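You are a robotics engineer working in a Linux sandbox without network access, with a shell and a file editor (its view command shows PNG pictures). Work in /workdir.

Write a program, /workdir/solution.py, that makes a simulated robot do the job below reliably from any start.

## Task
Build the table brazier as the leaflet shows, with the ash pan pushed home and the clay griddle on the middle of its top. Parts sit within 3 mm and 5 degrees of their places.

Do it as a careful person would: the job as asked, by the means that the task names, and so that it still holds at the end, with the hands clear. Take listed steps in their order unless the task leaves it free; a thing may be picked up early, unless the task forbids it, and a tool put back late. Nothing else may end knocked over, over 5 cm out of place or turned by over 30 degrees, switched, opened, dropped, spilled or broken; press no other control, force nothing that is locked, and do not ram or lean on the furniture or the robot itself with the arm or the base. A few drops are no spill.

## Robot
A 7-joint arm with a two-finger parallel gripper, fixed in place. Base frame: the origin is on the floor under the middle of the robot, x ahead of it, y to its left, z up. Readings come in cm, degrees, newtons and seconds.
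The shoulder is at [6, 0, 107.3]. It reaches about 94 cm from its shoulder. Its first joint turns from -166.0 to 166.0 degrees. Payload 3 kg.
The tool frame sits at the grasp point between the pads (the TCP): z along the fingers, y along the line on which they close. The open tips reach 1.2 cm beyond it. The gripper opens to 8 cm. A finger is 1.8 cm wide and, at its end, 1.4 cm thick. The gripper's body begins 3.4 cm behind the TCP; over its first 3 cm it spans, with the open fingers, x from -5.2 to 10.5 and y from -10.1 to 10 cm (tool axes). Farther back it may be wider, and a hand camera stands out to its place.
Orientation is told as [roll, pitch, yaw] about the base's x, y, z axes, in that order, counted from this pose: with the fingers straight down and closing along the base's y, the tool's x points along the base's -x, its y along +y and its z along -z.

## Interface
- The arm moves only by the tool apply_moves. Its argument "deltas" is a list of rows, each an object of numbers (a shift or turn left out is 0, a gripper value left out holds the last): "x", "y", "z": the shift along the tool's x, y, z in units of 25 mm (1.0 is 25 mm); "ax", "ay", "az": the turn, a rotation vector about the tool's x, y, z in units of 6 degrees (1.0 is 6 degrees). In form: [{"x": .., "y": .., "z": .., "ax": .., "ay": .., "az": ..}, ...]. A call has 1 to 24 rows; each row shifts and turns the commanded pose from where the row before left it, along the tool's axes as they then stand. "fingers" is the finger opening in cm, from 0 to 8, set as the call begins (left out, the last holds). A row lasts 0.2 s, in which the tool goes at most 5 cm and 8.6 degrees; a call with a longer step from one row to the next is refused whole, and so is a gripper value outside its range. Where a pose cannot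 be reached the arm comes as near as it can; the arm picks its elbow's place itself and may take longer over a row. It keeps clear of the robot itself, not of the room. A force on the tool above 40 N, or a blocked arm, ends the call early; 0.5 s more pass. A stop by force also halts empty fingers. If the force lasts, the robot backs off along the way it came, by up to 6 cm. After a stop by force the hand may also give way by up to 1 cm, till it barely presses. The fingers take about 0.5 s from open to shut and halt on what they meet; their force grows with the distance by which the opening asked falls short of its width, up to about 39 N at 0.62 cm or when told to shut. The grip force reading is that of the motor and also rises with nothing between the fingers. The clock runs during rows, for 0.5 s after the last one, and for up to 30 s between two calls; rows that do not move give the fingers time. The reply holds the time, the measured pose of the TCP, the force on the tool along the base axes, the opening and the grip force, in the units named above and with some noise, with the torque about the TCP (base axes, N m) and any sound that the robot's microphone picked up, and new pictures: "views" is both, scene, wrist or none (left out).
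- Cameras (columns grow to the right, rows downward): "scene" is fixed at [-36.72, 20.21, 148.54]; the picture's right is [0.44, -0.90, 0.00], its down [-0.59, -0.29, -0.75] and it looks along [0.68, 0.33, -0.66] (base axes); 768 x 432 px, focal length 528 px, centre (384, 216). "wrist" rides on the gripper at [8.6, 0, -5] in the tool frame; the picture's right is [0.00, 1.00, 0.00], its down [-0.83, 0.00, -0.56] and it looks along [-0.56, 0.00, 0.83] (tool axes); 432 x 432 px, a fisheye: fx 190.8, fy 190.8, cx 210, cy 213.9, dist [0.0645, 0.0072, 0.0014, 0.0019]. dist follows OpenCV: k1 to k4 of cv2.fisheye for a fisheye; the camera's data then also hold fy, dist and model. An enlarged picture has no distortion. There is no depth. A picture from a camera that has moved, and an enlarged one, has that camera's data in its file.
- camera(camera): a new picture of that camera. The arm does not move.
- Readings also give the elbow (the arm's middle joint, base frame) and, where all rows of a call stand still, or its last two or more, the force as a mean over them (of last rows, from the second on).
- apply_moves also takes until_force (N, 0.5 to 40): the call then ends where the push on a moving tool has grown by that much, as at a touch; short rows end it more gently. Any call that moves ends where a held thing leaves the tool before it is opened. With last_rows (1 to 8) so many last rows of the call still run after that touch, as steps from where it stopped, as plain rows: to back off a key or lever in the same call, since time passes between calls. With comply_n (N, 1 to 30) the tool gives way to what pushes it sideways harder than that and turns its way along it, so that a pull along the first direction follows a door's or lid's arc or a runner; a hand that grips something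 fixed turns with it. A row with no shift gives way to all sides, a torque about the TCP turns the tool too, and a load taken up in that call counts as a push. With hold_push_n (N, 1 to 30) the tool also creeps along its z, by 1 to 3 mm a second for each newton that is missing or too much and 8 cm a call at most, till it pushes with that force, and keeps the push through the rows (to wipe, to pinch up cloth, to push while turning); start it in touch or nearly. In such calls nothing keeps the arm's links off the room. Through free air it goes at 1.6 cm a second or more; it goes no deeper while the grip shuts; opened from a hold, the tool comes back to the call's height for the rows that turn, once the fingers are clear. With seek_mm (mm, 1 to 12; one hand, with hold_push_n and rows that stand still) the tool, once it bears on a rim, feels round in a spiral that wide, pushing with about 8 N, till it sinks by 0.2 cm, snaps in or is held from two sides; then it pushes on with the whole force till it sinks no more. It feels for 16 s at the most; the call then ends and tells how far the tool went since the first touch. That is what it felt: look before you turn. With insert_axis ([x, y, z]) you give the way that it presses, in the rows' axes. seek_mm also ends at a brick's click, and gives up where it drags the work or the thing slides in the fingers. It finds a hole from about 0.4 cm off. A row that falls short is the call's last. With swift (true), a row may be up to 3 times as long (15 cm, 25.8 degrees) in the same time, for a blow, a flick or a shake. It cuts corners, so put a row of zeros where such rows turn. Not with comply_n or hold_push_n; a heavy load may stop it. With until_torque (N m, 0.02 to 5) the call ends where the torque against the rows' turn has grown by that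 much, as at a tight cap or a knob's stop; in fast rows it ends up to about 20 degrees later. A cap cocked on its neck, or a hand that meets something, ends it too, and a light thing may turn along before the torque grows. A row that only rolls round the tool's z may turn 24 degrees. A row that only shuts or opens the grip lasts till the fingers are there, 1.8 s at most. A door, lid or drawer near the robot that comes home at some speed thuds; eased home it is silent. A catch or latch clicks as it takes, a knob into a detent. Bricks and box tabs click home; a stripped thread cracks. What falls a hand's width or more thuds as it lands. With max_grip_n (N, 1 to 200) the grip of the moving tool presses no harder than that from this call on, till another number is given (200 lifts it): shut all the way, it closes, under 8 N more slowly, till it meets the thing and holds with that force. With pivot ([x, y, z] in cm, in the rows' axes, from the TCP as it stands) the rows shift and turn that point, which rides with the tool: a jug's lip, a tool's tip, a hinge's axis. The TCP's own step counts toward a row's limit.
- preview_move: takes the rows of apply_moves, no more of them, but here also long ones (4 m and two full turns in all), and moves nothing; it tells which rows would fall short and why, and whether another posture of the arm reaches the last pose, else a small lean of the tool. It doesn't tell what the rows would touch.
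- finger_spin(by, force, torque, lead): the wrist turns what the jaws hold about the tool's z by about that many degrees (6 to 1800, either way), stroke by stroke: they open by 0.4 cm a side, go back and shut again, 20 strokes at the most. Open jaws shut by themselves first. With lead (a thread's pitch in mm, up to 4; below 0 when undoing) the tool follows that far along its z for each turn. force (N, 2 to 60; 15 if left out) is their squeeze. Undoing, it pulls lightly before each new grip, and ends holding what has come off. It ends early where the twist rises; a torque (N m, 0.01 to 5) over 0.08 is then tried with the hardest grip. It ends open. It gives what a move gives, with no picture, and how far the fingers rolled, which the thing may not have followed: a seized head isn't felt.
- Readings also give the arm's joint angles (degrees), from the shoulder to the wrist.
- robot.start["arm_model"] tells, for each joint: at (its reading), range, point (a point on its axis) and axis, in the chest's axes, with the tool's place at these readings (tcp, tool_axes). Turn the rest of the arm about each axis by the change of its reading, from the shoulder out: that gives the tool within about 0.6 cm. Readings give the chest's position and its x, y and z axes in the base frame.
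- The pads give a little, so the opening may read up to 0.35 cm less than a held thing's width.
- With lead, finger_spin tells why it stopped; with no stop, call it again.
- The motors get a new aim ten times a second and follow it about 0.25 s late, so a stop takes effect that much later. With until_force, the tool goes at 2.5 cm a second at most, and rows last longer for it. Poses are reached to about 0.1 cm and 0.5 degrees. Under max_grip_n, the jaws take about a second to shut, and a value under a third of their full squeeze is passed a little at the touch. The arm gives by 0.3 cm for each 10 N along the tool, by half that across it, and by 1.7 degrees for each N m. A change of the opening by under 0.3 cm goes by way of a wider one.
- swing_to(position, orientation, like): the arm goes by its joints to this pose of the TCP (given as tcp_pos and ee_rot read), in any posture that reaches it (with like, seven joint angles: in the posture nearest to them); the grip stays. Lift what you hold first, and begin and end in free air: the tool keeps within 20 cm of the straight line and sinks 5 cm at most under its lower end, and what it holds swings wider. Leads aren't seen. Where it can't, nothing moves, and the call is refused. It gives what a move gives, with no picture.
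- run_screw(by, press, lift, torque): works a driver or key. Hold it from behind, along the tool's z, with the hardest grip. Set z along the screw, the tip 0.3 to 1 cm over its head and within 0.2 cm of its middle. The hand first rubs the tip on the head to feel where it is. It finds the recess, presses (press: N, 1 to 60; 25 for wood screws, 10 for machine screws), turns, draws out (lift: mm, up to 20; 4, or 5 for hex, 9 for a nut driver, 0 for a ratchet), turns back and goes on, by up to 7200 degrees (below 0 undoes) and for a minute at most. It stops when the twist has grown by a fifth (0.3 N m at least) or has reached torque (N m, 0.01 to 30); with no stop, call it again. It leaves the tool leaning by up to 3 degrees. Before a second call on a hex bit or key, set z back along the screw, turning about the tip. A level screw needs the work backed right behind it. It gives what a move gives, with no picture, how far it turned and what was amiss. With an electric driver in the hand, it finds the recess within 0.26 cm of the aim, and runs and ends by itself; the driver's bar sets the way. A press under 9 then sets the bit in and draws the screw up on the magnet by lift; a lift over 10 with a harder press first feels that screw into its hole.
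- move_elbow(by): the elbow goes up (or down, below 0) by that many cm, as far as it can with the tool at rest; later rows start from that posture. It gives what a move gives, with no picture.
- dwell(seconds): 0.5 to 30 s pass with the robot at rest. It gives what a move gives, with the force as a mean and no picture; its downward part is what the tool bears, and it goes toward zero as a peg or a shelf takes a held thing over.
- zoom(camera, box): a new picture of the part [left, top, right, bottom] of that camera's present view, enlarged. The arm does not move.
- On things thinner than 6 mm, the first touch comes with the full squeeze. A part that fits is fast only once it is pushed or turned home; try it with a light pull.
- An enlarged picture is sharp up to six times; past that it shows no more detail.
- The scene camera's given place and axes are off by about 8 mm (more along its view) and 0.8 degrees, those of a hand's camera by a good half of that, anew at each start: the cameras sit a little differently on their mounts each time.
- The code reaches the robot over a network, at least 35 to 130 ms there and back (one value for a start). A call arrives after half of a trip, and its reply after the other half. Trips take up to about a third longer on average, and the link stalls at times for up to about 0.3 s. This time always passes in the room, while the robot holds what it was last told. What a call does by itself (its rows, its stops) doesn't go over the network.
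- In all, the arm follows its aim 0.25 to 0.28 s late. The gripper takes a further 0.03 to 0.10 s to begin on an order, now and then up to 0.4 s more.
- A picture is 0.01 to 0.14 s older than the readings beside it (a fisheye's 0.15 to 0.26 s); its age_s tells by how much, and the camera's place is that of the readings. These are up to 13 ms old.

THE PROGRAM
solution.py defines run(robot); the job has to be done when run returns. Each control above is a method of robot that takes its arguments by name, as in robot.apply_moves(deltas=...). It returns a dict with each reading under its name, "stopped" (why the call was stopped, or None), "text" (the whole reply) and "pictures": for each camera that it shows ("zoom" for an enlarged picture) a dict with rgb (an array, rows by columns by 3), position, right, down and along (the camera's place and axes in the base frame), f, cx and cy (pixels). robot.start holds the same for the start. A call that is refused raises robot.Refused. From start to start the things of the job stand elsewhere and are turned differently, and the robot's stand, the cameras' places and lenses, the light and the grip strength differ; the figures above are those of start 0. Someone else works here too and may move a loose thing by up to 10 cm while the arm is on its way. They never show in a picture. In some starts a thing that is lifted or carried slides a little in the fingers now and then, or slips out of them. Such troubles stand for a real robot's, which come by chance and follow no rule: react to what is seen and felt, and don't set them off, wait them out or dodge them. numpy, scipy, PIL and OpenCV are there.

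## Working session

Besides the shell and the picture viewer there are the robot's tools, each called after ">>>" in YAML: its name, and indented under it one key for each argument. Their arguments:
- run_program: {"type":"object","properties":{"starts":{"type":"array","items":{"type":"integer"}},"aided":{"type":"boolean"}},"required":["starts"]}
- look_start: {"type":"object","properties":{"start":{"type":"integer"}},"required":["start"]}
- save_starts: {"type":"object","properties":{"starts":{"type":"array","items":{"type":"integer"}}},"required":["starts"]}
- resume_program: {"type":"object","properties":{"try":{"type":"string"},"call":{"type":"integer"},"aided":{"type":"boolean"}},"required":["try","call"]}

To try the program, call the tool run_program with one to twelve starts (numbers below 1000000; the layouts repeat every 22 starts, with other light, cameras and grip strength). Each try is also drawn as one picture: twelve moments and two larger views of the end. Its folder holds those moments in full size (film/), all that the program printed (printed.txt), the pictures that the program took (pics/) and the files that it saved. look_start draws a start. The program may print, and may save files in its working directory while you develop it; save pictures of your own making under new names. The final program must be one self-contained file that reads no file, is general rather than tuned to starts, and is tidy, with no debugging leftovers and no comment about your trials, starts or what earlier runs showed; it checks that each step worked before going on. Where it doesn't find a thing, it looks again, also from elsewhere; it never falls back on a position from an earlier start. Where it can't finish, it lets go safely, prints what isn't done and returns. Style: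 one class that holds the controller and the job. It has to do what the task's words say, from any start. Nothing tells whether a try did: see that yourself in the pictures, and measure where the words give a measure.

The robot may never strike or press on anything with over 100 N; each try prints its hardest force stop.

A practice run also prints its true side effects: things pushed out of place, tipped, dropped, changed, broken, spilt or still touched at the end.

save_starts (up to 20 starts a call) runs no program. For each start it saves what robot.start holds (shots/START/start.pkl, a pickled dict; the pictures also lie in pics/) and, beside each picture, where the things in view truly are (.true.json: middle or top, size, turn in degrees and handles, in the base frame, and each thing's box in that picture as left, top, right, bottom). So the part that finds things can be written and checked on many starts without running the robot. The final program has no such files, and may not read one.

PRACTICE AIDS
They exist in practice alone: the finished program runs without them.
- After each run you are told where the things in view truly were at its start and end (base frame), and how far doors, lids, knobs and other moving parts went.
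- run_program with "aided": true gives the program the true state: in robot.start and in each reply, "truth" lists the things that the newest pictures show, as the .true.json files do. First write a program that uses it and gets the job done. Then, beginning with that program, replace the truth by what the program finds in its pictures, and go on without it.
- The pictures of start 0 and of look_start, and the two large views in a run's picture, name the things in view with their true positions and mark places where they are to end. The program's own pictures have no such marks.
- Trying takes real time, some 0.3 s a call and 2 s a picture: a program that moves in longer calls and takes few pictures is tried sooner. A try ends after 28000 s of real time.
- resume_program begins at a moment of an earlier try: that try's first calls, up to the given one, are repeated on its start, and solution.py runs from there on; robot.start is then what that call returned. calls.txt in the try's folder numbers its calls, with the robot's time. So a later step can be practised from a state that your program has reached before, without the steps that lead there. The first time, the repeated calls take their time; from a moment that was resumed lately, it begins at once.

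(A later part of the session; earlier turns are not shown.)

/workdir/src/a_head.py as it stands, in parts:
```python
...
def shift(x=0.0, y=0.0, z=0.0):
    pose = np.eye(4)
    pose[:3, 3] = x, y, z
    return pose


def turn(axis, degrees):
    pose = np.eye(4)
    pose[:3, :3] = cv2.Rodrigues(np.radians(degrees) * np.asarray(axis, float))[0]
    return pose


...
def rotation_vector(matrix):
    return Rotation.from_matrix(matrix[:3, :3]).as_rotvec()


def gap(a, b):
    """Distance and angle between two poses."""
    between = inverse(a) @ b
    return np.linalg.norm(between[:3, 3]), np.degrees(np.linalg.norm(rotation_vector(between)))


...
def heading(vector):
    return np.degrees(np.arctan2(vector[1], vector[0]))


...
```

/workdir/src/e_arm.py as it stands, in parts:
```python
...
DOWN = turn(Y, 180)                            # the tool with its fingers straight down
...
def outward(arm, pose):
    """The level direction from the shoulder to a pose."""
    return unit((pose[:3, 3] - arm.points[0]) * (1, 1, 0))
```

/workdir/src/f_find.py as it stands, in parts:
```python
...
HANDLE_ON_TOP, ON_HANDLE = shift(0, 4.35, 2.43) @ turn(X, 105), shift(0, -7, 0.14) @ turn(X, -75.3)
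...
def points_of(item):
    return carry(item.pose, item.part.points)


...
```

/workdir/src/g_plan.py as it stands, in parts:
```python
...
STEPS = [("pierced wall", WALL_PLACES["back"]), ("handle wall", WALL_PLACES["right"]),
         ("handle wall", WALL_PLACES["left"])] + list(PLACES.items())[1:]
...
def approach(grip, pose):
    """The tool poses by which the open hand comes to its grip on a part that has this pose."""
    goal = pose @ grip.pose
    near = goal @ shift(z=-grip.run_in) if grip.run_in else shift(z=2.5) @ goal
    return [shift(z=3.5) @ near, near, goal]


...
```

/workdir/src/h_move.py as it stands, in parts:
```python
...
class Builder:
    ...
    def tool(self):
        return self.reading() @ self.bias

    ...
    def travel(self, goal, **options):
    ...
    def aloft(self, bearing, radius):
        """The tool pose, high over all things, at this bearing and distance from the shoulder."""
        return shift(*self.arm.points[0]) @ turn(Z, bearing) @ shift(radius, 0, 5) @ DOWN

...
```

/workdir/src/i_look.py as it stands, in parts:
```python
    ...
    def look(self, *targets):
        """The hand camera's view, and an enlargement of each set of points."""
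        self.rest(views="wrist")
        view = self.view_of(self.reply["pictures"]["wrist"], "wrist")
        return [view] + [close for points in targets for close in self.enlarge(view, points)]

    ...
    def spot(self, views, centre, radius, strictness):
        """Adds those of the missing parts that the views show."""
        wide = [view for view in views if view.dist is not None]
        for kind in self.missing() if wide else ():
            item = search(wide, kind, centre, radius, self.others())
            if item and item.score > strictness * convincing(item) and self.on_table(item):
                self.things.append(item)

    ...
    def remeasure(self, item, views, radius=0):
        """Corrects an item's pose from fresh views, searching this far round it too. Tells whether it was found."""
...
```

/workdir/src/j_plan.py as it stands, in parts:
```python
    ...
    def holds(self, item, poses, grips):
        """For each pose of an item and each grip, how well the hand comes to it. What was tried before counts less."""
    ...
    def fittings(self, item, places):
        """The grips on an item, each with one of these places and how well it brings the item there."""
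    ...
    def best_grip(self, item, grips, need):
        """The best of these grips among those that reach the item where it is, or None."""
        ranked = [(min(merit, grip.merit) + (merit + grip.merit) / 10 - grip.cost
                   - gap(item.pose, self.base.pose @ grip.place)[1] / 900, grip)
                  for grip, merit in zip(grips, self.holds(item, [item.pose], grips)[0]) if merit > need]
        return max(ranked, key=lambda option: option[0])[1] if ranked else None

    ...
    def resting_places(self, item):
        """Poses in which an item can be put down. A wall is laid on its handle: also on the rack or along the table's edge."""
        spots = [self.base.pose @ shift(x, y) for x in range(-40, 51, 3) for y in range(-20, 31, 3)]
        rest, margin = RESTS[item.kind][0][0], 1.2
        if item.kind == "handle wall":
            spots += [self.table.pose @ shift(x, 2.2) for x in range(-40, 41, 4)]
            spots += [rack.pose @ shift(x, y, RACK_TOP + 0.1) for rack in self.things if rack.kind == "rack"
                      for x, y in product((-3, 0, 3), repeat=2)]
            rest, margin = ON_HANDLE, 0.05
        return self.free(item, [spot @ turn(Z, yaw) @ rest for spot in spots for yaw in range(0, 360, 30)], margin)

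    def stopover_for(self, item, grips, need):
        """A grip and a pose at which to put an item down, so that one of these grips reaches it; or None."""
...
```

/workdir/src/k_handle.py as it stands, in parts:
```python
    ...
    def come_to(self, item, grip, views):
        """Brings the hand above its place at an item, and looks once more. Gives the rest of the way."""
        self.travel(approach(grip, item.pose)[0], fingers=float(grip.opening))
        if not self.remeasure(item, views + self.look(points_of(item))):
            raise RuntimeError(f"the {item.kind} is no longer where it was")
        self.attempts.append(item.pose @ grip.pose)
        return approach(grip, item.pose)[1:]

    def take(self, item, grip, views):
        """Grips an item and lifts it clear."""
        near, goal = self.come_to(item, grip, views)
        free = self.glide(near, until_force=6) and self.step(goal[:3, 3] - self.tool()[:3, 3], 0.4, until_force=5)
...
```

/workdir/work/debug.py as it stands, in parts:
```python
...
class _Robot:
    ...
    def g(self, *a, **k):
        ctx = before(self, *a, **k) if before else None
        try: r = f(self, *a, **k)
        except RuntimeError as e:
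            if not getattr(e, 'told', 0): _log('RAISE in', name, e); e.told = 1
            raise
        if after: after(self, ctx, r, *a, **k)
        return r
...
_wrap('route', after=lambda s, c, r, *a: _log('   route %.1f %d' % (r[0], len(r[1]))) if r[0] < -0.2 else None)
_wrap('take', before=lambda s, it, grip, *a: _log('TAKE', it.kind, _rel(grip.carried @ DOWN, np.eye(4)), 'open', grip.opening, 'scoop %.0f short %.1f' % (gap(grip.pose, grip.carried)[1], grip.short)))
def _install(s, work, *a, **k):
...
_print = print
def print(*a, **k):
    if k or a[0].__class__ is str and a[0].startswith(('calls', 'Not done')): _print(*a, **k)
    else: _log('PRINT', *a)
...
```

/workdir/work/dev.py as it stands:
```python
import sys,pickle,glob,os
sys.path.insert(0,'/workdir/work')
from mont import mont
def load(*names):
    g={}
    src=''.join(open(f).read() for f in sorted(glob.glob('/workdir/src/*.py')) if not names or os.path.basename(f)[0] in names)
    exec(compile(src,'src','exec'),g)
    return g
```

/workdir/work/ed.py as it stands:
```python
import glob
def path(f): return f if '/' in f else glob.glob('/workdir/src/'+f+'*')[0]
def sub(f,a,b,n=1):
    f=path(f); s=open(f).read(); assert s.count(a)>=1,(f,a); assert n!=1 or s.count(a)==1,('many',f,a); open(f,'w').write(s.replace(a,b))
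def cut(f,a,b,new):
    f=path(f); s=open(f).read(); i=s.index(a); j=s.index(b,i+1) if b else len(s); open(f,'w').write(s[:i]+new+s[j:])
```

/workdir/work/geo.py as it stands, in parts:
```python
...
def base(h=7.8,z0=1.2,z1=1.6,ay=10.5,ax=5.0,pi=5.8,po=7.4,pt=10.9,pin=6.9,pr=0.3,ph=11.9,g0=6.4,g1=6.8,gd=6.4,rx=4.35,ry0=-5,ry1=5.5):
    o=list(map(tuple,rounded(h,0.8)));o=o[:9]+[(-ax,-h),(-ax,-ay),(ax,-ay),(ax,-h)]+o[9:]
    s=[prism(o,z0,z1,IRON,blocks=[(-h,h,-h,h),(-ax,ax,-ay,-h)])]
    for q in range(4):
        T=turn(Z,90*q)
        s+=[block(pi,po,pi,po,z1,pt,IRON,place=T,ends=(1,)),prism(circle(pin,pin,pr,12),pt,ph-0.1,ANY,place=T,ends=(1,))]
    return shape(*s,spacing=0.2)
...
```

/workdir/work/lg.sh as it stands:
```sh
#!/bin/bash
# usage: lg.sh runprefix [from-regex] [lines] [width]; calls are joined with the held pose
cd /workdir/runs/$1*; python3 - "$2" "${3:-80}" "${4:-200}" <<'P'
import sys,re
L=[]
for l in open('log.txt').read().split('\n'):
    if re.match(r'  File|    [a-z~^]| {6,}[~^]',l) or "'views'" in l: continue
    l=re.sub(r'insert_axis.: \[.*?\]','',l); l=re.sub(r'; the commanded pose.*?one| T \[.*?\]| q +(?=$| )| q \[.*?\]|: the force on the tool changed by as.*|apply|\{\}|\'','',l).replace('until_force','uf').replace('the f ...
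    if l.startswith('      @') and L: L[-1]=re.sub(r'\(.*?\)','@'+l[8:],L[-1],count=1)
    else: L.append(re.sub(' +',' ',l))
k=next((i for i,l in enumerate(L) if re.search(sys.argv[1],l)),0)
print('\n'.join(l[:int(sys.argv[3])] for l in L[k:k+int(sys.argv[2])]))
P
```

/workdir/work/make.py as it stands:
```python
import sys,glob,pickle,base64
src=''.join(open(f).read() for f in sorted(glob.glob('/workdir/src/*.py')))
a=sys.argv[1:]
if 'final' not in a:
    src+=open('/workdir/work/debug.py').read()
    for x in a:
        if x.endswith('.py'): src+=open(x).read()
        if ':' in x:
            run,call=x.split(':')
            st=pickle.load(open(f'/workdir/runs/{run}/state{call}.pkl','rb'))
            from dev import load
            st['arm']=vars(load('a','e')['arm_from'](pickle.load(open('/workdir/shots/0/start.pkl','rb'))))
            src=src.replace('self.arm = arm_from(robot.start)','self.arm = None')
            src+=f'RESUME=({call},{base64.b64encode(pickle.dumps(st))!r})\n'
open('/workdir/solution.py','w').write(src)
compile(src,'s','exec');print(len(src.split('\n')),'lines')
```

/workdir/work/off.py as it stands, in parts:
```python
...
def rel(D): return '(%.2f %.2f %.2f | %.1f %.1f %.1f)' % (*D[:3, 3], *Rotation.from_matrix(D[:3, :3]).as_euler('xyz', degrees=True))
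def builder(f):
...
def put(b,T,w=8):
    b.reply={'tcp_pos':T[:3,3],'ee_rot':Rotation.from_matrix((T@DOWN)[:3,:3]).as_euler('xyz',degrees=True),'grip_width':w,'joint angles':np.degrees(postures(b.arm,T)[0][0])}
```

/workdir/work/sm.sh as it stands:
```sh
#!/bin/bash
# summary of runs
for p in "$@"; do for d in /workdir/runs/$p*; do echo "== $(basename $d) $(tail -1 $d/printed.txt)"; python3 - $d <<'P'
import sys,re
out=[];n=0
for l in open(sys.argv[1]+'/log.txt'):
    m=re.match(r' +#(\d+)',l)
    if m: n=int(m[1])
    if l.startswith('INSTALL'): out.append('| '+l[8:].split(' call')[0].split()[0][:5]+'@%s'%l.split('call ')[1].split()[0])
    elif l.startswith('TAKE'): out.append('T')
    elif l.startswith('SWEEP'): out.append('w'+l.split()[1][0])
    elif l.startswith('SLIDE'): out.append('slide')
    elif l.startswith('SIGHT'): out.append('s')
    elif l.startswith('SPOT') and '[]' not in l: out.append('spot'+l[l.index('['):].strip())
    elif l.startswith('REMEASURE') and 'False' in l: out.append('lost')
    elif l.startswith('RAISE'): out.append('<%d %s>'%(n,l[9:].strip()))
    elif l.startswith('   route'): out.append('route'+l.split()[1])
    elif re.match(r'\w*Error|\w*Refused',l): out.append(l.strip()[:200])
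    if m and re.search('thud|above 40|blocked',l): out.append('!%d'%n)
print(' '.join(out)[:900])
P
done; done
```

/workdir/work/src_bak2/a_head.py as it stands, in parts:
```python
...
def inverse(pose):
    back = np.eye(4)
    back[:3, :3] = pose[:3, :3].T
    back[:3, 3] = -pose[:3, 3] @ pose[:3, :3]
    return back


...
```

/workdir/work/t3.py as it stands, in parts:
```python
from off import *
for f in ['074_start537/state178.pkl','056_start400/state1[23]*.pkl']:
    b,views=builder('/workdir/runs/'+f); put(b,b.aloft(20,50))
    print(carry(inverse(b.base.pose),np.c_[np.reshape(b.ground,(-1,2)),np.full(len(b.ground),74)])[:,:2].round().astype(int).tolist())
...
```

```bash
cd /workdir/work; cat > xprev.py <<'E'
def EXPERIMENT(b):
    b.travel(b.aloft(60, 48)); T0 = b.tool(); out = []
    for z in (80, 100):
        for y in (36, 30, 24, 18):
            line = ''
            for x in range(-24, 31, 6):
                goal = shift(x, y, z) @ turn(Z, heading((x - 6, y))) @ DOWN
                mid = shift(*(np.array([6, 0, 0]) + 45 * outward(b.arm, goal) + 105 * Z)) @ turn(Z, heading((x - 6, y))) @ DOWN
                rows = []
                for before, after in ((T0, mid), (mid, goal)):
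                    step = inverse(before) @ after
                    rows.append(dict(zip(("x", "y", "z", "ax", "ay", "az"), map(float, np.r_[step[:3, 3] / 2.5, np.degrees(rotation_vector(step)) / 6]))))
                t = b.robot.preview_move(deltas=rows)['text']; out.append((x, y, z, t))
                line += 'B' if 'body' in t else 'x' if 'short' in t and 'by' in t else '.'
            _print('z', z, 'y', y, line)
    for o in out[:1] + [o for o in out if 'body' in o[3]][:2]: _print(o)
E
python3 make.py 069_start537:20 xprev.py
```

```text
2310 lines
```

>>> resume_program:
  try: "069_start537"
  call: 20

```text
start 537: the program ran to its end; ended at 38 s after 82 calls; force stops 0; side effects: none; picture: runs/077_start537/film.png
truly, at the start (base frame, cm): pierced wall middle [41.3, 39.5, 79.3], turned 1.0 degrees; handle wall middle [40.8, 59.4, 75.5], turned 157.0 degrees; handle wall middle [41.3, 47.4, 79.3], turned 1.0 degrees; draught wall middle [41.4, 36.2, 79.3], turned 1.0 degrees; ash pan middle [58.5, 45.9, 75.7], turned 10.0 degrees; fire grate middle [59.1, 63.6, 75.5], turned 9.0 degrees; pot frame middle [1.0, 62.5, 75.0], turned 0.0 degrees; clay griddle middle [4.8, 43.1, 75.5], turned 87.0 degrees; wall rack middle [41.3, 42.3, 75.1], turned 1.0 degrees
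truly, at the end (base frame, cm): pierced wall middle [41.3, 39.5, 79.3], turned 1.0 degrees; handle wall middle [40.8, 59.4, 75.5], turned 157.0 degrees; handle wall middle [41.3, 47.4, 79.3], turned 1.0 degrees; draught wall middle [41.4, 36.2, 79.3], turned 1.0 degrees; ash pan middle [58.5, 45.9, 75.7], turned 10.0 degrees; fire grate middle [59.1, 63.6, 75.5], turned 9.0 degrees; pot frame middle [1.0, 62.5, 75.0], turned 0.0 degrees; clay griddle middle [4.8, 43.1, 75.5], turned 87.0 degrees; brazier base middle [23.5, 49.1, 79.9], turned 0.0 degrees; wall rack middle [41.3, 42.3, 75.1], turned 1.0 degrees
z 80 y 36 BBB.......
z 80 y 30 BBBB......
z 80 y 24 BBBxBB....
z 80 y 18 BBBBBBBB..
z 100 y 36 BB........
z 100 y 30 BBB.......
z 100 y 24 BBBB......
z 100 y 18 BBBBBBBB..
(-24, 36, 80, "would fall short: row 1, 2 (row 1: the arm would meet the robot's body; short by 9.6 cm and 12.0 degrees; another posture of the arm reaches the last pose)")
(-24, 36, 80, "would fall short: row 1, 2 (row 1: the arm would meet the robot's body; short by 9.6 cm and 12.0 degrees; another posture of the arm reaches the last pose)")
(-18, 36, 80, "would fall short: row 1, 2 (row 1: the arm would meet the robot's body; short by 3.7 cm and 5.0 degrees; another posture of the arm reaches the last pose)")
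calls 102 t 33.0 real 18 cpu 1
```

```bash
cd /workdir/work; cat > e7.py <<'E'
from ed import *
sub('j','''            rest, margin = ON_HANDLE, 0.05
''','''            rest, margin = ON_HANDLE, 0.05
        spots = [spot for spot in spots if spot[0, 3] > 10 and np.linalg.norm((spot[:3, 3] - self.arm.points[0])[:2]) > 32]
''')
sub('k','''        self.travel(approach(grip, item.pose)[0], fingers=float(grip.opening))
        if not self.remeasure(item, views + self.look(points_of(item))):
            raise RuntimeError(f"the {item.kind} is no longer where it was")
        self.attempts.append(item.pose @ grip.pose)
''','''        self.attempts.append(item.pose @ grip.pose)
        self.travel(approach(grip, item.pose)[0], fingers=float(grip.opening))
        if not self.remeasure(item, views + self.look(points_of(item))):
            raise RuntimeError(f"the {item.kind} is no longer where it was")
        self.attempts[-1] = item.pose @ grip.pose
''')
E
python3 e7.py; cat > t2.py <<'E'
from off import *
for f in ['076_start537/state106.pkl','074_start537/state178.pkl','056_start400/state1[23]*.pkl']:
    b,views=builder('/workdir/runs/'+f); put(b,b.aloft(20,50))
    it=[t for t in b.things if t.kind=='handle wall' and t.fallen][-1]
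    if '074' in f: it.pose=b.base.pose@shift(25,-3.77,2.34)@turn(Z,88.5)@turn(X,-75.3)
    print(f,rel(inverse(b.base.pose)@it.pose),b.done)
    place=STEPS[len(b.done)][1]
    for need,sw in ((0.7,0),(0.3,0),(0.3,1),(0.1,1)):
        grips=[g for g in b.fittings(it,[place]) if g.merit>need and (sw or not g.short)]
        t=time.time(); r=b.stopover_for(it,grips,need); print(need,time.time()-t, r and rel(inverse(b.base.pose)@r[1]))
        if r:
            it.pose=r[1]; g=b.best_grip(it,grips,need); print(b.holds(it,[it.pose],[g]),'open',g.opening,'scoop %.0f'%gap(g.pose,g.carried)[1]); break
E
python3 t2.py
```

```text
076_start537/state106.pkl (10.42 -3.98 2.31 | -87.6 -0.8 -41.7) ['pierced wall']
0.7 0.012636899948120117 None
0.3 0.012485742568969727 None
0.3 0.011422872543334961 None
0.1 0.012525558471679688 None
074_start537/state178.pkl (25.00 -3.77 2.34 | -75.3 0.0 88.5) ['pierced wall', 'handle wall']
0.7 5.041016101837158 None
0.3 5.94734787940979 None
0.3 7.396341800689697 None
0.1 8.807740211486816 (24.35 -11.19 2.45 | -75.3 0.0 30.7)
[[0.65771676]] open 5 scoop 30
056_start400/state1[23]*.pkl (21.47 16.48 0.19 | -75.8 0.6 117.4) ['pierced wall', 'handle wall']
0.7 3.9097917079925537 None
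0.3 4.196407079696655 (46.13 -13.07 0.18 | -75.3 0.0 120.1)
[[0.42823846]] open 5 scoop 30
```

>>> look_start:
  start: 8

```text
t: 0.0
tcp_pos: [42.29, 36.34, 101.99]
ee_rot: [0.0, 0.0, 0.0]
ft_force: [-0.3, -0.2, -0.2]
wrist_torque: [0.04, -0.03, -0.01]
grip_width: 8.01
grasp_force: 0.1
joint angles: [44.4, -2.3, 0.6, 129.4, 0.0, 53.0, 45.1]
elbow: [10.77, 4.98, 138.77]
chest position: [-0.01, 0.0, 107.3]
chest axes: [[1.0, -0.0002, 0.0], [0.0002, 1.0, 0.0], [0.0, 0.0, 1.0]]
pictures: runs/078_start8/pics/000_scene.png, runs/078_start8/pics/000_wrist.png
```

```bash
cd /workdir; work/sm.sh 069_start536; work/lg.sh 069_start536 'SPOT' 14 150; ls runs/069_start536/*.pkl | xargs -n1 basename | tr '\n' ' '; ls runs | grep -E "start(8|30|52|[0-9]+)$" | awk -F'start' '{ if ($2%22==8) print $0}' | tr '\n' ' '
```

```text
== 069_start536 calls 229 t 620.5 real 999 cpu 225
| pierc@20 T s | handl@46 T <56 take the handle wall slipped out of the fingers> slide T <84 take the handle wall slipped out of the fingers> slide lost T <115 take something came up with the handle wall> lost slide lost T <146 take the handle wall slipped out of the fingers> lost slide lost T <177 take something came up with the handle wall> lost T <198 take the handle wall slipped out of the fingers> slide lost T <228 take the handle wall slipped out of the fingers>
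SPOT d001_spot missing [] 
 base 0.89 (0.00 -0.00 0.00 | 0.0 0.0 0.0) 
 leaflet 0.00 (3.01 20.26 0.51 | 60.2 0.1 -0.0) 
 pot frame 0.90 (-22.21 10.33 -0.01 | -0.0 -0.0 -1.8) 
 griddle 0.85 (-20.47 -8.41 -0.00 | -0.0 0.0 174.9) 
 draught wall 0.71 (18.26 -12.19 0.80 | -0.7 0.0 -177.7) 
 handle wall 0.82 (24.38 4.91 1.86 | 91.1 -4.1 -111.1) 
 handle wall 0.81 (9.80 11.39 1.72 | 90.2 4.0 87.7) 
 pierced wall 0.83 (18.12 -8.92 0.80 | 0.1 -0.0 -177.6) 
 rack 0.83 (18.01 -6.15 -0.00 | 0.0 -0.0 2.3) 
 grate 0.89 (34.73 19.24 -0.00 | -0.0 0.0 91.7) 
 ash pan 0.76 (36.81 -3.37 -0.00 | -0.0 -0.0 12.4)
INSTALL pierced wall call 20 cpu 44
ROUND call 20
d001_spot.pkl d002_re_pierced_wall.pkl d003_re_pierced_wall.pkl d004_sight_pierced_wall.pkl d005_re_pierced_wall.pkl d006_re_handle_wall.pkl d007_re_handle_wall.pkl d008_re_handle_wall.pkl d009_re_draught_wall.pkl d010_re_handle_wall.pkl d011_re_rack.pkl d012_re_grate.pkl d013_re_ash_pan.pkl d014_again.pkl d015_re_handle_wall.pkl d016_re_handle_wall.pkl d017_re_handle_wall.pkl d018_re_handle_wall.pkl d019_re_handle_wall.pkl d020_re_handle_wall.pkl d021_re_draught_wall.pkl d022_re_handle_wall.pkl d023_re_rack.pkl d024_re_grate.pkl d025_re_ash_pan.pkl d026_again.pkl d027_re_handle_wall.pkl d028_re_handle_wall.pkl d029_re_handle_wall.pkl d030_re_handle_wall.pkl d031_re_handle_wall.pkl d032_re_handle_wall.pkl d033_re_draught_wall.pkl d034_re_rack.pkl d035_re_grate.pkl d036_re_ash_pan.pkl d037_re_handle_wall.pkl d038_again.pkl d039_re_handle_wall.pkl d040_re_handle_wall.pkl d041_re_handle_wall.pkl d042_re_handle_wall.pkl d043_re_handle_wall.pkl d044_re_handle_wall.pkl d045_re_draught_wall.pkl d046_re_rack.pkl d047_re_grate.pkl d048_re_ash_pan.pkl d049_re_handle_wall.pkl d050_again.pkl d051_re_handle_wall.pkl d052_re_handle_wall.pkl d053_re_handle_wall.pkl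 d054_re_handle_wall.pkl d055_re_handle_wall.pkl d056_re_handle_wall.pkl d057_re_draught_wall.pkl d058_re_rack.pkl d059_re_grate.pkl d060_re_ash_pan.pkl d061_re_handle_wall.pkl d062_again.pkl d063_re_handle_wall.pkl d064_re_handle_wall.pkl d065_re_handle_wall.pkl d066_re_draught_wall.pkl d067_re_rack.pkl d068_re_grate.pkl d069_re_ash_pan.pkl d070_re_handle_wall.pkl d071_again.pkl d072_re_handle_wall.pkl d073_re_handle_wall.pkl d074_re_handle_wall.pkl d075_re_handle_wall.pkl d076_re_handle_wall.pkl d077_re_handle_wall.pkl state102.pkl state120.pkl state125.pkl state136.pkl state147.pkl state153.pkl state164.pkl state182.pkl state188.pkl state199.pkl state20.pkl state205.pkl state217.pkl state43.pkl state46.pkl state57.pkl state63.pkl state74.pkl state85.pkl state91.pkl 008_start8 037_start206 041_start404 046_start404 047_start404 048_start404 049_start404 050_start404 052_start8 053_start206 062_start514 069_start536 078_start8 
```

View /workdir/runs/078_start8/pics/000_scene.png

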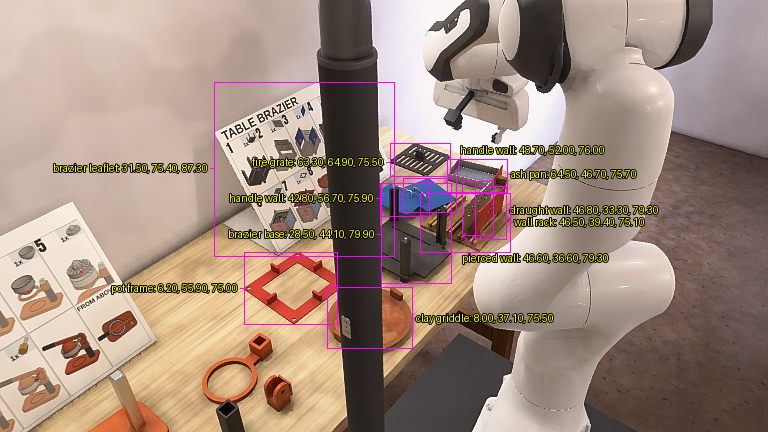

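View /workdir/runs/069_start536/d006_re_handle_wall.jpg

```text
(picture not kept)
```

```bash
cd /workdir; work/lg.sh 069_start536 'INSTALL handle' 18 190 | grep -v BASE; for r in 046 047 048 049 050 052 053; do echo $r $(tail -n 3 runs/${r}_*/printed.txt | cut -c1-200); done
```

```text
INSTALL handle wall call 46 cpu 51
ROUND call 46
 #47 t114.5 22 (22.13 4.84 14.82 | -0.1 10.1 -39.6) F [-0.4, 1.0, -0.8] w 1.29 0.0 
REMEASURE handle wall True (24.38 4.80 1.96 | 91.4 -3.7 -111.3) change (0.01 0.09 0.01 | 0.3 0.1 -0.5) d006_re_handle_wall
REMEASURE handle wall True (9.83 11.34 1.76 | 90.8 2.7 87.4) change (-0.01 0.02 -0.01 | 0.6 -0.0 1.3) d007_re_handle_wall
TAKE handle wall (-0.00 1.90 7.24 | 0.0 60.6 90.0) open 6.800000000000001 scoop 61 short 0.0
 #50 t121.4 5 {fingers: 6.8} (18.79 7.13 9.62 | -4.2 30.3 -23.2) F [-0.6, 0.5, -0.1] w 6.84 0.0
REMEASURE handle wall True (24.40 4.80 1.96 | 91.4 -3.6 -111.3) change (-0.00 -0.00 -0.01 | -0.0 0.0 -0.0) d008_re_handle_wall
 #53 t124.6 3 {uf: 6} (18.78 7.09 5.99 | -4.4 30.4 -23.7) F [0.2, 0.7, 0.4] w 6.84 0.1
 #54 t126.6 7 {uf: 5} (18.90 7.14 3.57 | -4.4 30.4 -23.8) F [-0.3, 0.5, -0.1] w 6.84 0.0 
 #55 t128.2 4 {fingers: 0.0} (18.89 7.14 3.57 | -4.4 30.4 -23.8) F [-0.06, 0.07, 0.0] w 5.14 25.9
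 #56 t130.3 12 {uf: 15} (18.81 7.10 5.99 | -3.7 30.3 -23.1) F [1.3, 0.0, -0.3] w 0.0 17.3 STOP 8: the held thing left the tool 
RAISE in take the handle wall slipped out of the fingers
PRINT the handle wall slipped out of the fingers
 #57 t132.5 6 {uf: 10, fingers: 1.5} (18.79 7.11 9.95 | -3.7 30.2 -23.1) F [-0.3, 0.6, -0.6] w 1.52 0.1
AGAIN call 57
 #58 t135.4 11 (21.10 10.21 23.29 | 0.0 20.0 51.9) F [1.3, 0.7, -0.4] w 1.52 0.1 
 #60 t139.1 11 (14.80 8.19 23.17 | 0.1 -5.1 -18.1) F [0.1, 1.0, 0.2] w 1.52 0.0 
046 ==> runs/046_start101/printed.txt <== calls 264 t 521.7 real 789 cpu 112 ==> runs/046_start104/printed.txt <== calls 374 t 853.9 real 1130 cpu 190 ==> runs/046_start108/printed.txt <== calls 305 t 635.5 real 809 cpu 109 ==> runs/046_start111/printed.txt <== calls 287 t 573.9 real 905 cpu 129 ==> runs/046_start207/printed.txt <== calls 271 t 546.2 real 824 cpu 114 ==> runs/046_start301/printed.txt <== calls 344 t 713.5 real 1009 cpu 156 ==> runs/046_start303/printed.txt <== calls 277 t 591.7 real 891 cpu 136 ==> runs/046_start310/printed.txt <== Not done: handle wall, handle wall, draught wall, ash pan, grate, pot frame, griddle calls 519 t 1265.1 real 1644 cpu 489 ==> runs/046_start400/printed.txt <== Not done: handle wall, draught wall, ash pan, grate, pot frame, griddle calls 409 t 987.1 real 1235 cpu 292 ==> runs/046_start404/printed.txt <== Not done: handle wall, handle wall, draught wall, ash pan, grate, pot frame, griddle calls 232 t 632.8 real 1014 cpu 209 ==> runs/046_start408/printed.txt <== Not done: handle wall, draught wall, ash pan, grate, pot frame, griddle calls 406 t 974.4 real 1239 cpu 293 ==> runs/046_start411/printed.txt <== calls 287 t 568.5 real 749 cpu 100
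047 calls 68 t 137.8 real 28 cpu 7
048 calls 63 t 133.0 real 28 cpu 8
049 calls 66 t 139.7 real 25 cpu 4
050 calls 59 t 142.6 real 26 cpu 4
052
053 calls 62 t 172.5 real 60 cpu 8tail: cannot open 'runs/052_*/printed.txt' for reading: No such file or directory
```

```bash
cd /workdir; ls -t work/x*.py | head -30 | tr '\n' ' '; for r in 047 048 049 050 053; do echo; echo "== $r"; grep -E "^   #|^[A-Z]" runs/${r}_*/log.txt | grep -v "views" | sed -E "s/ T \[[^]]*\]//; s/apply//; s/ q .*(stopped|$)/ \1/; s/'insert_axis.*\]\}/}/" | cut -c1-150 | tail -n 13; done
```

```text
work/xprev.py work/xelb.py work/xtw.py work/xpan.py work/xdrop2.py work/xone.py work/xpinch.py work/xspread.py work/xpress.py work/xdraw.py work/xenter.py work/xhand.py work/xslide.py work/xsweep.py work/xdrop.py work/x4.py work/x1.py work/x3.py work/x2.py work/x0.py 
== 047
REMEASURE handle wall True (9.75 11.42 1.81 | 90.6 3.7 87.8) change (0.02 -0.02 -0.01 | -0.4 0.0 -0.2) err [ 0.  -0.1  0. ] tilt 91/90 d003_re_handle_
   #54 t115.4 3 {'until_force': 6} (16.11 11.25 5.81 | 3.7 15.4 179.0) F [0.1, 0.1, -0.2] w 6.83 0.1 
   #55 t117.5 7 {'until_force': 5} (16.08 11.32 3.34 | 3.8 15.4 179.0) F [-0.5, -0.5, 0.2] w 6.83 0.0 
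   #56 t119.1 4 {'fingers': 0.0} (16.08 11.33 3.34 | 3.7 15.4 179.0) F [-0.08, -0.28, -0.05] w 5.24 23.4 
   #57 t120.2 2 {} (16.14 11.41 3.51 | 3.7 15.4 179.0) F [0.0, -0.2, -4.2] w 5.24 24.0 
   #59 t123.2 7 {'until_force': 6} (15.62 13.39 3.76 | 3.6 15.4 178.9) F [-0.4, 0.2, -4.9] w 5.24 23.7 
   #61 t125.8 7 {'until_force': 6} (15.37 14.35 3.73 | 3.4 15.4 178.8) F [-0.3, 0.7, -4.3] w 5.24 23.9 
   #63 t128.3 3 {'fingers': 6.8} (15.32 14.34 3.75 | 3.7 15.5 178.9) F [0.11, 0.28, -0.79] w 6.84 0.1 
   #64 t129.7 4 {} (15.29 14.22 8.72 | 3.7 15.5 178.9) F [0.5, 0.8, 0.2] w 6.84 0.1 
   #65 t135.4 24 {} (13.07 15.49 14.98 | -3.6 -5.7 5.3) F [-1.1, -0.4, 1.1] w 6.84 0.0 
   #66 t137.0 5 {} (12.47 15.92 15.08 | -0.1 -5.0 -30.4) F [0.5, 0.6, 0.0] w 6.84 0.1 
REMEASURE handle wall True (8.99 14.53 1.49 | 90.1 0.3 87.2) change (-0.86 -0.37 0.27 | -0.5 -0.7 3.4) err [ 0.2 -0.1 -0. ] tilt 90/89 d004_re_handle_
REMEASURE handle wall False (24.46 4.98 1.81 | 90.9 -3.8 -111.1) change (0.00 0.00 0.00 | 0.0 0.0 0.0) err [ 1.  -3.   0.2] tilt 91/92 d005_re_handle_

== 048
   #51 t110.6 9 {'fingers': 0.0} (15.75 11.16 10.76 | 0.0 5.2 0.0) F [0.0, 0.2, 0.3] w 0.01 17.7 
REMEASURE handle wall True (9.79 11.47 1.78 | 90.8 3.3 87.8) change (0.04 -0.05 0.02 | -0.1 0.0 0.2) err [ 0.1 -0.1 -0. ] tilt 91/90 d003_re_handle_wa
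   #54 t114.6 7 {'until_force': 5} (15.77 11.43 5.30 | 0.2 4.7 0.2) F [0.6, -0.7, 1.1] w 0.01 17.8 
   #55 t117.0 11 {'until_force': 4} (15.83 11.47 4.90 | 0.2 4.7 0.1) F [-0.3, -0.6, 1.9] w 0.01 17.7 
TRUTH [([42.8, 56.8, 75.9], 87.0, 91), ([48.7, 52.1, 76.0], -111.0, 91)]
TRUTH [([42.8, 56.9, 75.9], 87.0, 91), ([48.7, 52.1, 76.0], -111.0, 91)]
TRUTH [([42.9, 56.9, 75.9], 87.0, 91), ([48.7, 52.1, 76.0], -111.0, 91)]
TRUTH [([42.9, 57.0, 75.9], 87.0, 91), ([48.8, 52.2, 76.0], -112.0, 91)]
   #60 t127.3 4 {} (15.86 11.40 7.18 | 0.1 4.5 -0.1) F [0.4, 0.4, 0.0] w 0.01 17.7 
   #61 t132.2 20 {} (12.12 12.68 14.88 | -0.5 10.1 147.7) F [1.3, 0.1, 0.0] w 0.01 18.0 
REMEASURE handle wall True (9.81 11.64 1.77 | 90.4 2.8 87.1) change (0.17 -0.00 0.00 | -0.4 -0.7 0.5) err [-0.  -0.1  0. ] tilt 90/90 d004_re_handle_w
REMEASURE handle wall True (24.38 5.00 2.03 | 91.8 -3.3 -111.4) change (0.06 0.20 0.08 | 0.8 -0.5 -0.4) err [-0.1 -0.1  0.1] tilt 92/92 d005_re_handle
TRUTH [([42.9, 56.9, 75.9], 87.0, 90), ([48.8, 52.2, 76.0], -112.0, 92)]

== 049
TRUTH [([43.1, 56.2, 75.9], 90.0, 91), ([49.2, 51.7, 76.0], -109.0, 92)]
   #54 t118.5 3 {'fingers': 0.0} (15.93 6.72 3.47 | -0.0 -0.1 -165.2) F [-0.13, 0.17, -0.13] w 0.0 19.2 
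TRUTH [([43.1, 56.2, 75.9], 90.0, 91), ([49.2, 51.7, 76.0], -109.0, 92)]
M [1.5        1.44880321]
   #56 t121.8 4 {'fingers': 0.0} (18.64 11.78 7.50 | -0.1 -0.3 -147.8) F [-0.3, 0.1, 0.0] w 0.0 18.6 
TRUTH [([42.8, 56.3, 75.9], 91.0, 91), ([49.0, 51.9, 76.0], -108.0, 91)]
TRUTH [([43.0, 55.4, 75.9], 96.0, 91), ([49.6, 51.5, 76.0], -103.0, 91)]
TRUTH [([43.3, 55.1, 75.9], 95.0, 91), ([49.8, 51.2, 76.0], -104.0, 91)]
   #62 t131.9 3 {'fingers': 0.0} (18.48 11.68 3.36 | -0.1 0.2 -148.0) F [-0.18, 0.19, 0.01] w 0.0 18.1 
TRUTH [([43.3, 55.1, 75.9], 95.0, 91), ([49.8, 51.2, 76.0], -104.0, 91)]
   #64 t138.8 22 {} (12.09 7.55 14.29 | -0.0 -19.7 56.9) F [-0.5, 0.1, 0.1] w 0.0 18.3 
REMEASURE handle wall True (10.34 9.27 1.83 | 91.5 4.1 95.3) change (-2.14 -0.08 0.65 | 0.7 7.7 0.0) err [ 0.1  0.  -0. ] tilt 91/91 d001_re_handle_wa
REMEASURE handle wall False (24.35 4.94 1.93 | 91.3 -4.5 -111.2) change (0.00 0.00 0.00 | 0.0 0.0 0.0) err [-1.1  0.8  0. ] tilt 91/91 d002_re_handle_

== 050
   #48 t105.3 12 {} (21.95 5.11 15.00 | -0.1 9.7 -39.3) F [-0.6, -0.1, 0.4] w 1.35 0.0 
REMEASURE handle wall True (24.35 4.97 2.00 | 91.5 -3.7 -111.0) change (-0.02 0.07 0.01 | 0.2 0.2 -0.8) err [ 0.  -0.   0.1] tilt 91/92 d001_re_handle
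REMEASURE handle wall True (9.76 11.42 1.78 | 90.6 2.3 87.6) change (-0.02 0.02 -0.02 | 0.4 0.0 2.0) err [ 0.  -0.1  0. ] tilt 91/90 d002_re_handle_wa
CORNER [ 2.28964877 -0.07884484  5.4009062 ]
M [-0.36211872 -0.36211872] (15.69 6.80 3.52 | 9.5 -3.7 -111.0) [array([45.69, 51.6 , 76.61]), array([43.11, 52.57, 76.15])]
   #51 t115.0 24 {'fingers': 0.0} (18.02 6.24 10.00 | 1.8 3.4 144.3) F [0.4, -0.1, 0.2] w 0.01 17.7 
   #52 t118.6 14 {'fingers': 0.0} (15.70 7.02 7.49 | 9.5 -3.5 -110.9) F [0.5, 1.4, -0.2] w 0.01 17.3 
   #54 t123.1 16 {'until_force': 5} (15.74 6.77 3.50 | 9.5 -3.5 -110.9) F [0.5, 0.1, 2.4] w 0.01 17.8 
TRUTH [([42.9, 57.1, 75.8], 89.0, 84), ([48.8, 52.4, 76.3], -110.0, 96)]
TRUTH [([42.9, 57.1, 75.8], 89.0, 85), ([49.0, 52.5, 76.2], -110.0, 96)]
TRUTH [([42.9, 57.1, 75.8], 89.0, 85), ([49.0, 52.5, 76.3], -110.0, 96)]
TRUTH [([43.4, 56.2, 77.6], 88.0, 90), ([49.4, 51.5, 78.3], -111.0, 95)]

== 053
REMEASURE handle wall True (9.78 11.42 1.77 | 90.5 3.1 87.7) change (-0.03 0.04 -0.02 | 0.2 0.1 1.0) err [-0.1  0.1 -0. ] tilt 90/90 d002_re_handle_wa
M [1.13436573 1.13436573] (18.39 11.06 2.66 | -10.8 -0.0 -36.5)
   #51 t137.6 4 {'fingers': 7.6} (18.47 10.95 6.71 | -10.6 -0.3 -36.3) F [0.4, 0.5, -0.3] w 7.62 0.0 
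   #53 t142.4 10 {'until_force': 4} (18.47 11.05 2.57 | -10.6 -0.3 -36.3) F [0.2, 1.1, -0.1] w 7.63 0.2 
TRUTH [([43.1, 57.1, 75.9], 82.0, 91), ([48.6, 51.8, 76.0], -117.0, 92)]
TRUTH [([43.1, 57.1, 75.9], 82.0, 91), ([48.6, 51.8, 76.0], -117.0, 92)]
TRUTH [([43.1, 57.1, 75.9], 82.0, 91), ([48.6, 51.8, 76.0], -116.0, 92)]
TRUTH [([43.1, 57.2, 75.9], 82.0, 91), ([48.6, 51.8, 76.0], -116.0, 92)]
   #58 t168.1 4 {'fingers': 7.6} (18.45 11.02 2.60 | -10.4 -0.2 -36.6) F [-0.12, 0.14, 0.63] w 7.59 0.0 
TRUTH [([43.1, 57.1, 75.9], 82.0, 90), ([48.6, 51.8, 76.0], -116.0, 92)]
   #60 t171.7 4 {} (19.59 7.18 15.08 | -0.2 -4.9 -38.9) F [-0.5, 0.0, 0.6] w 7.59 0.1 
REMEASURE handle wall True (24.09 4.34 2.04 | 91.5 -3.8 -116.2) change (0.68 0.02 0.04 | -0.0 -5.0 -0.2) err [-0.1  0.1  0.1] tilt 91/92 d003_re_handl
REMEASURE handle wall True (10.13 12.24 1.77 | 90.2 3.2 82.5) change (0.83 0.05 0.32 | -0.0 -5.2 -0.1) err [-0.   0.1  0. ] tilt 90/90 d004_re_handle_
```

```bash
cd /workdir/work; python3 make.py
```

```text
2295 lines
```

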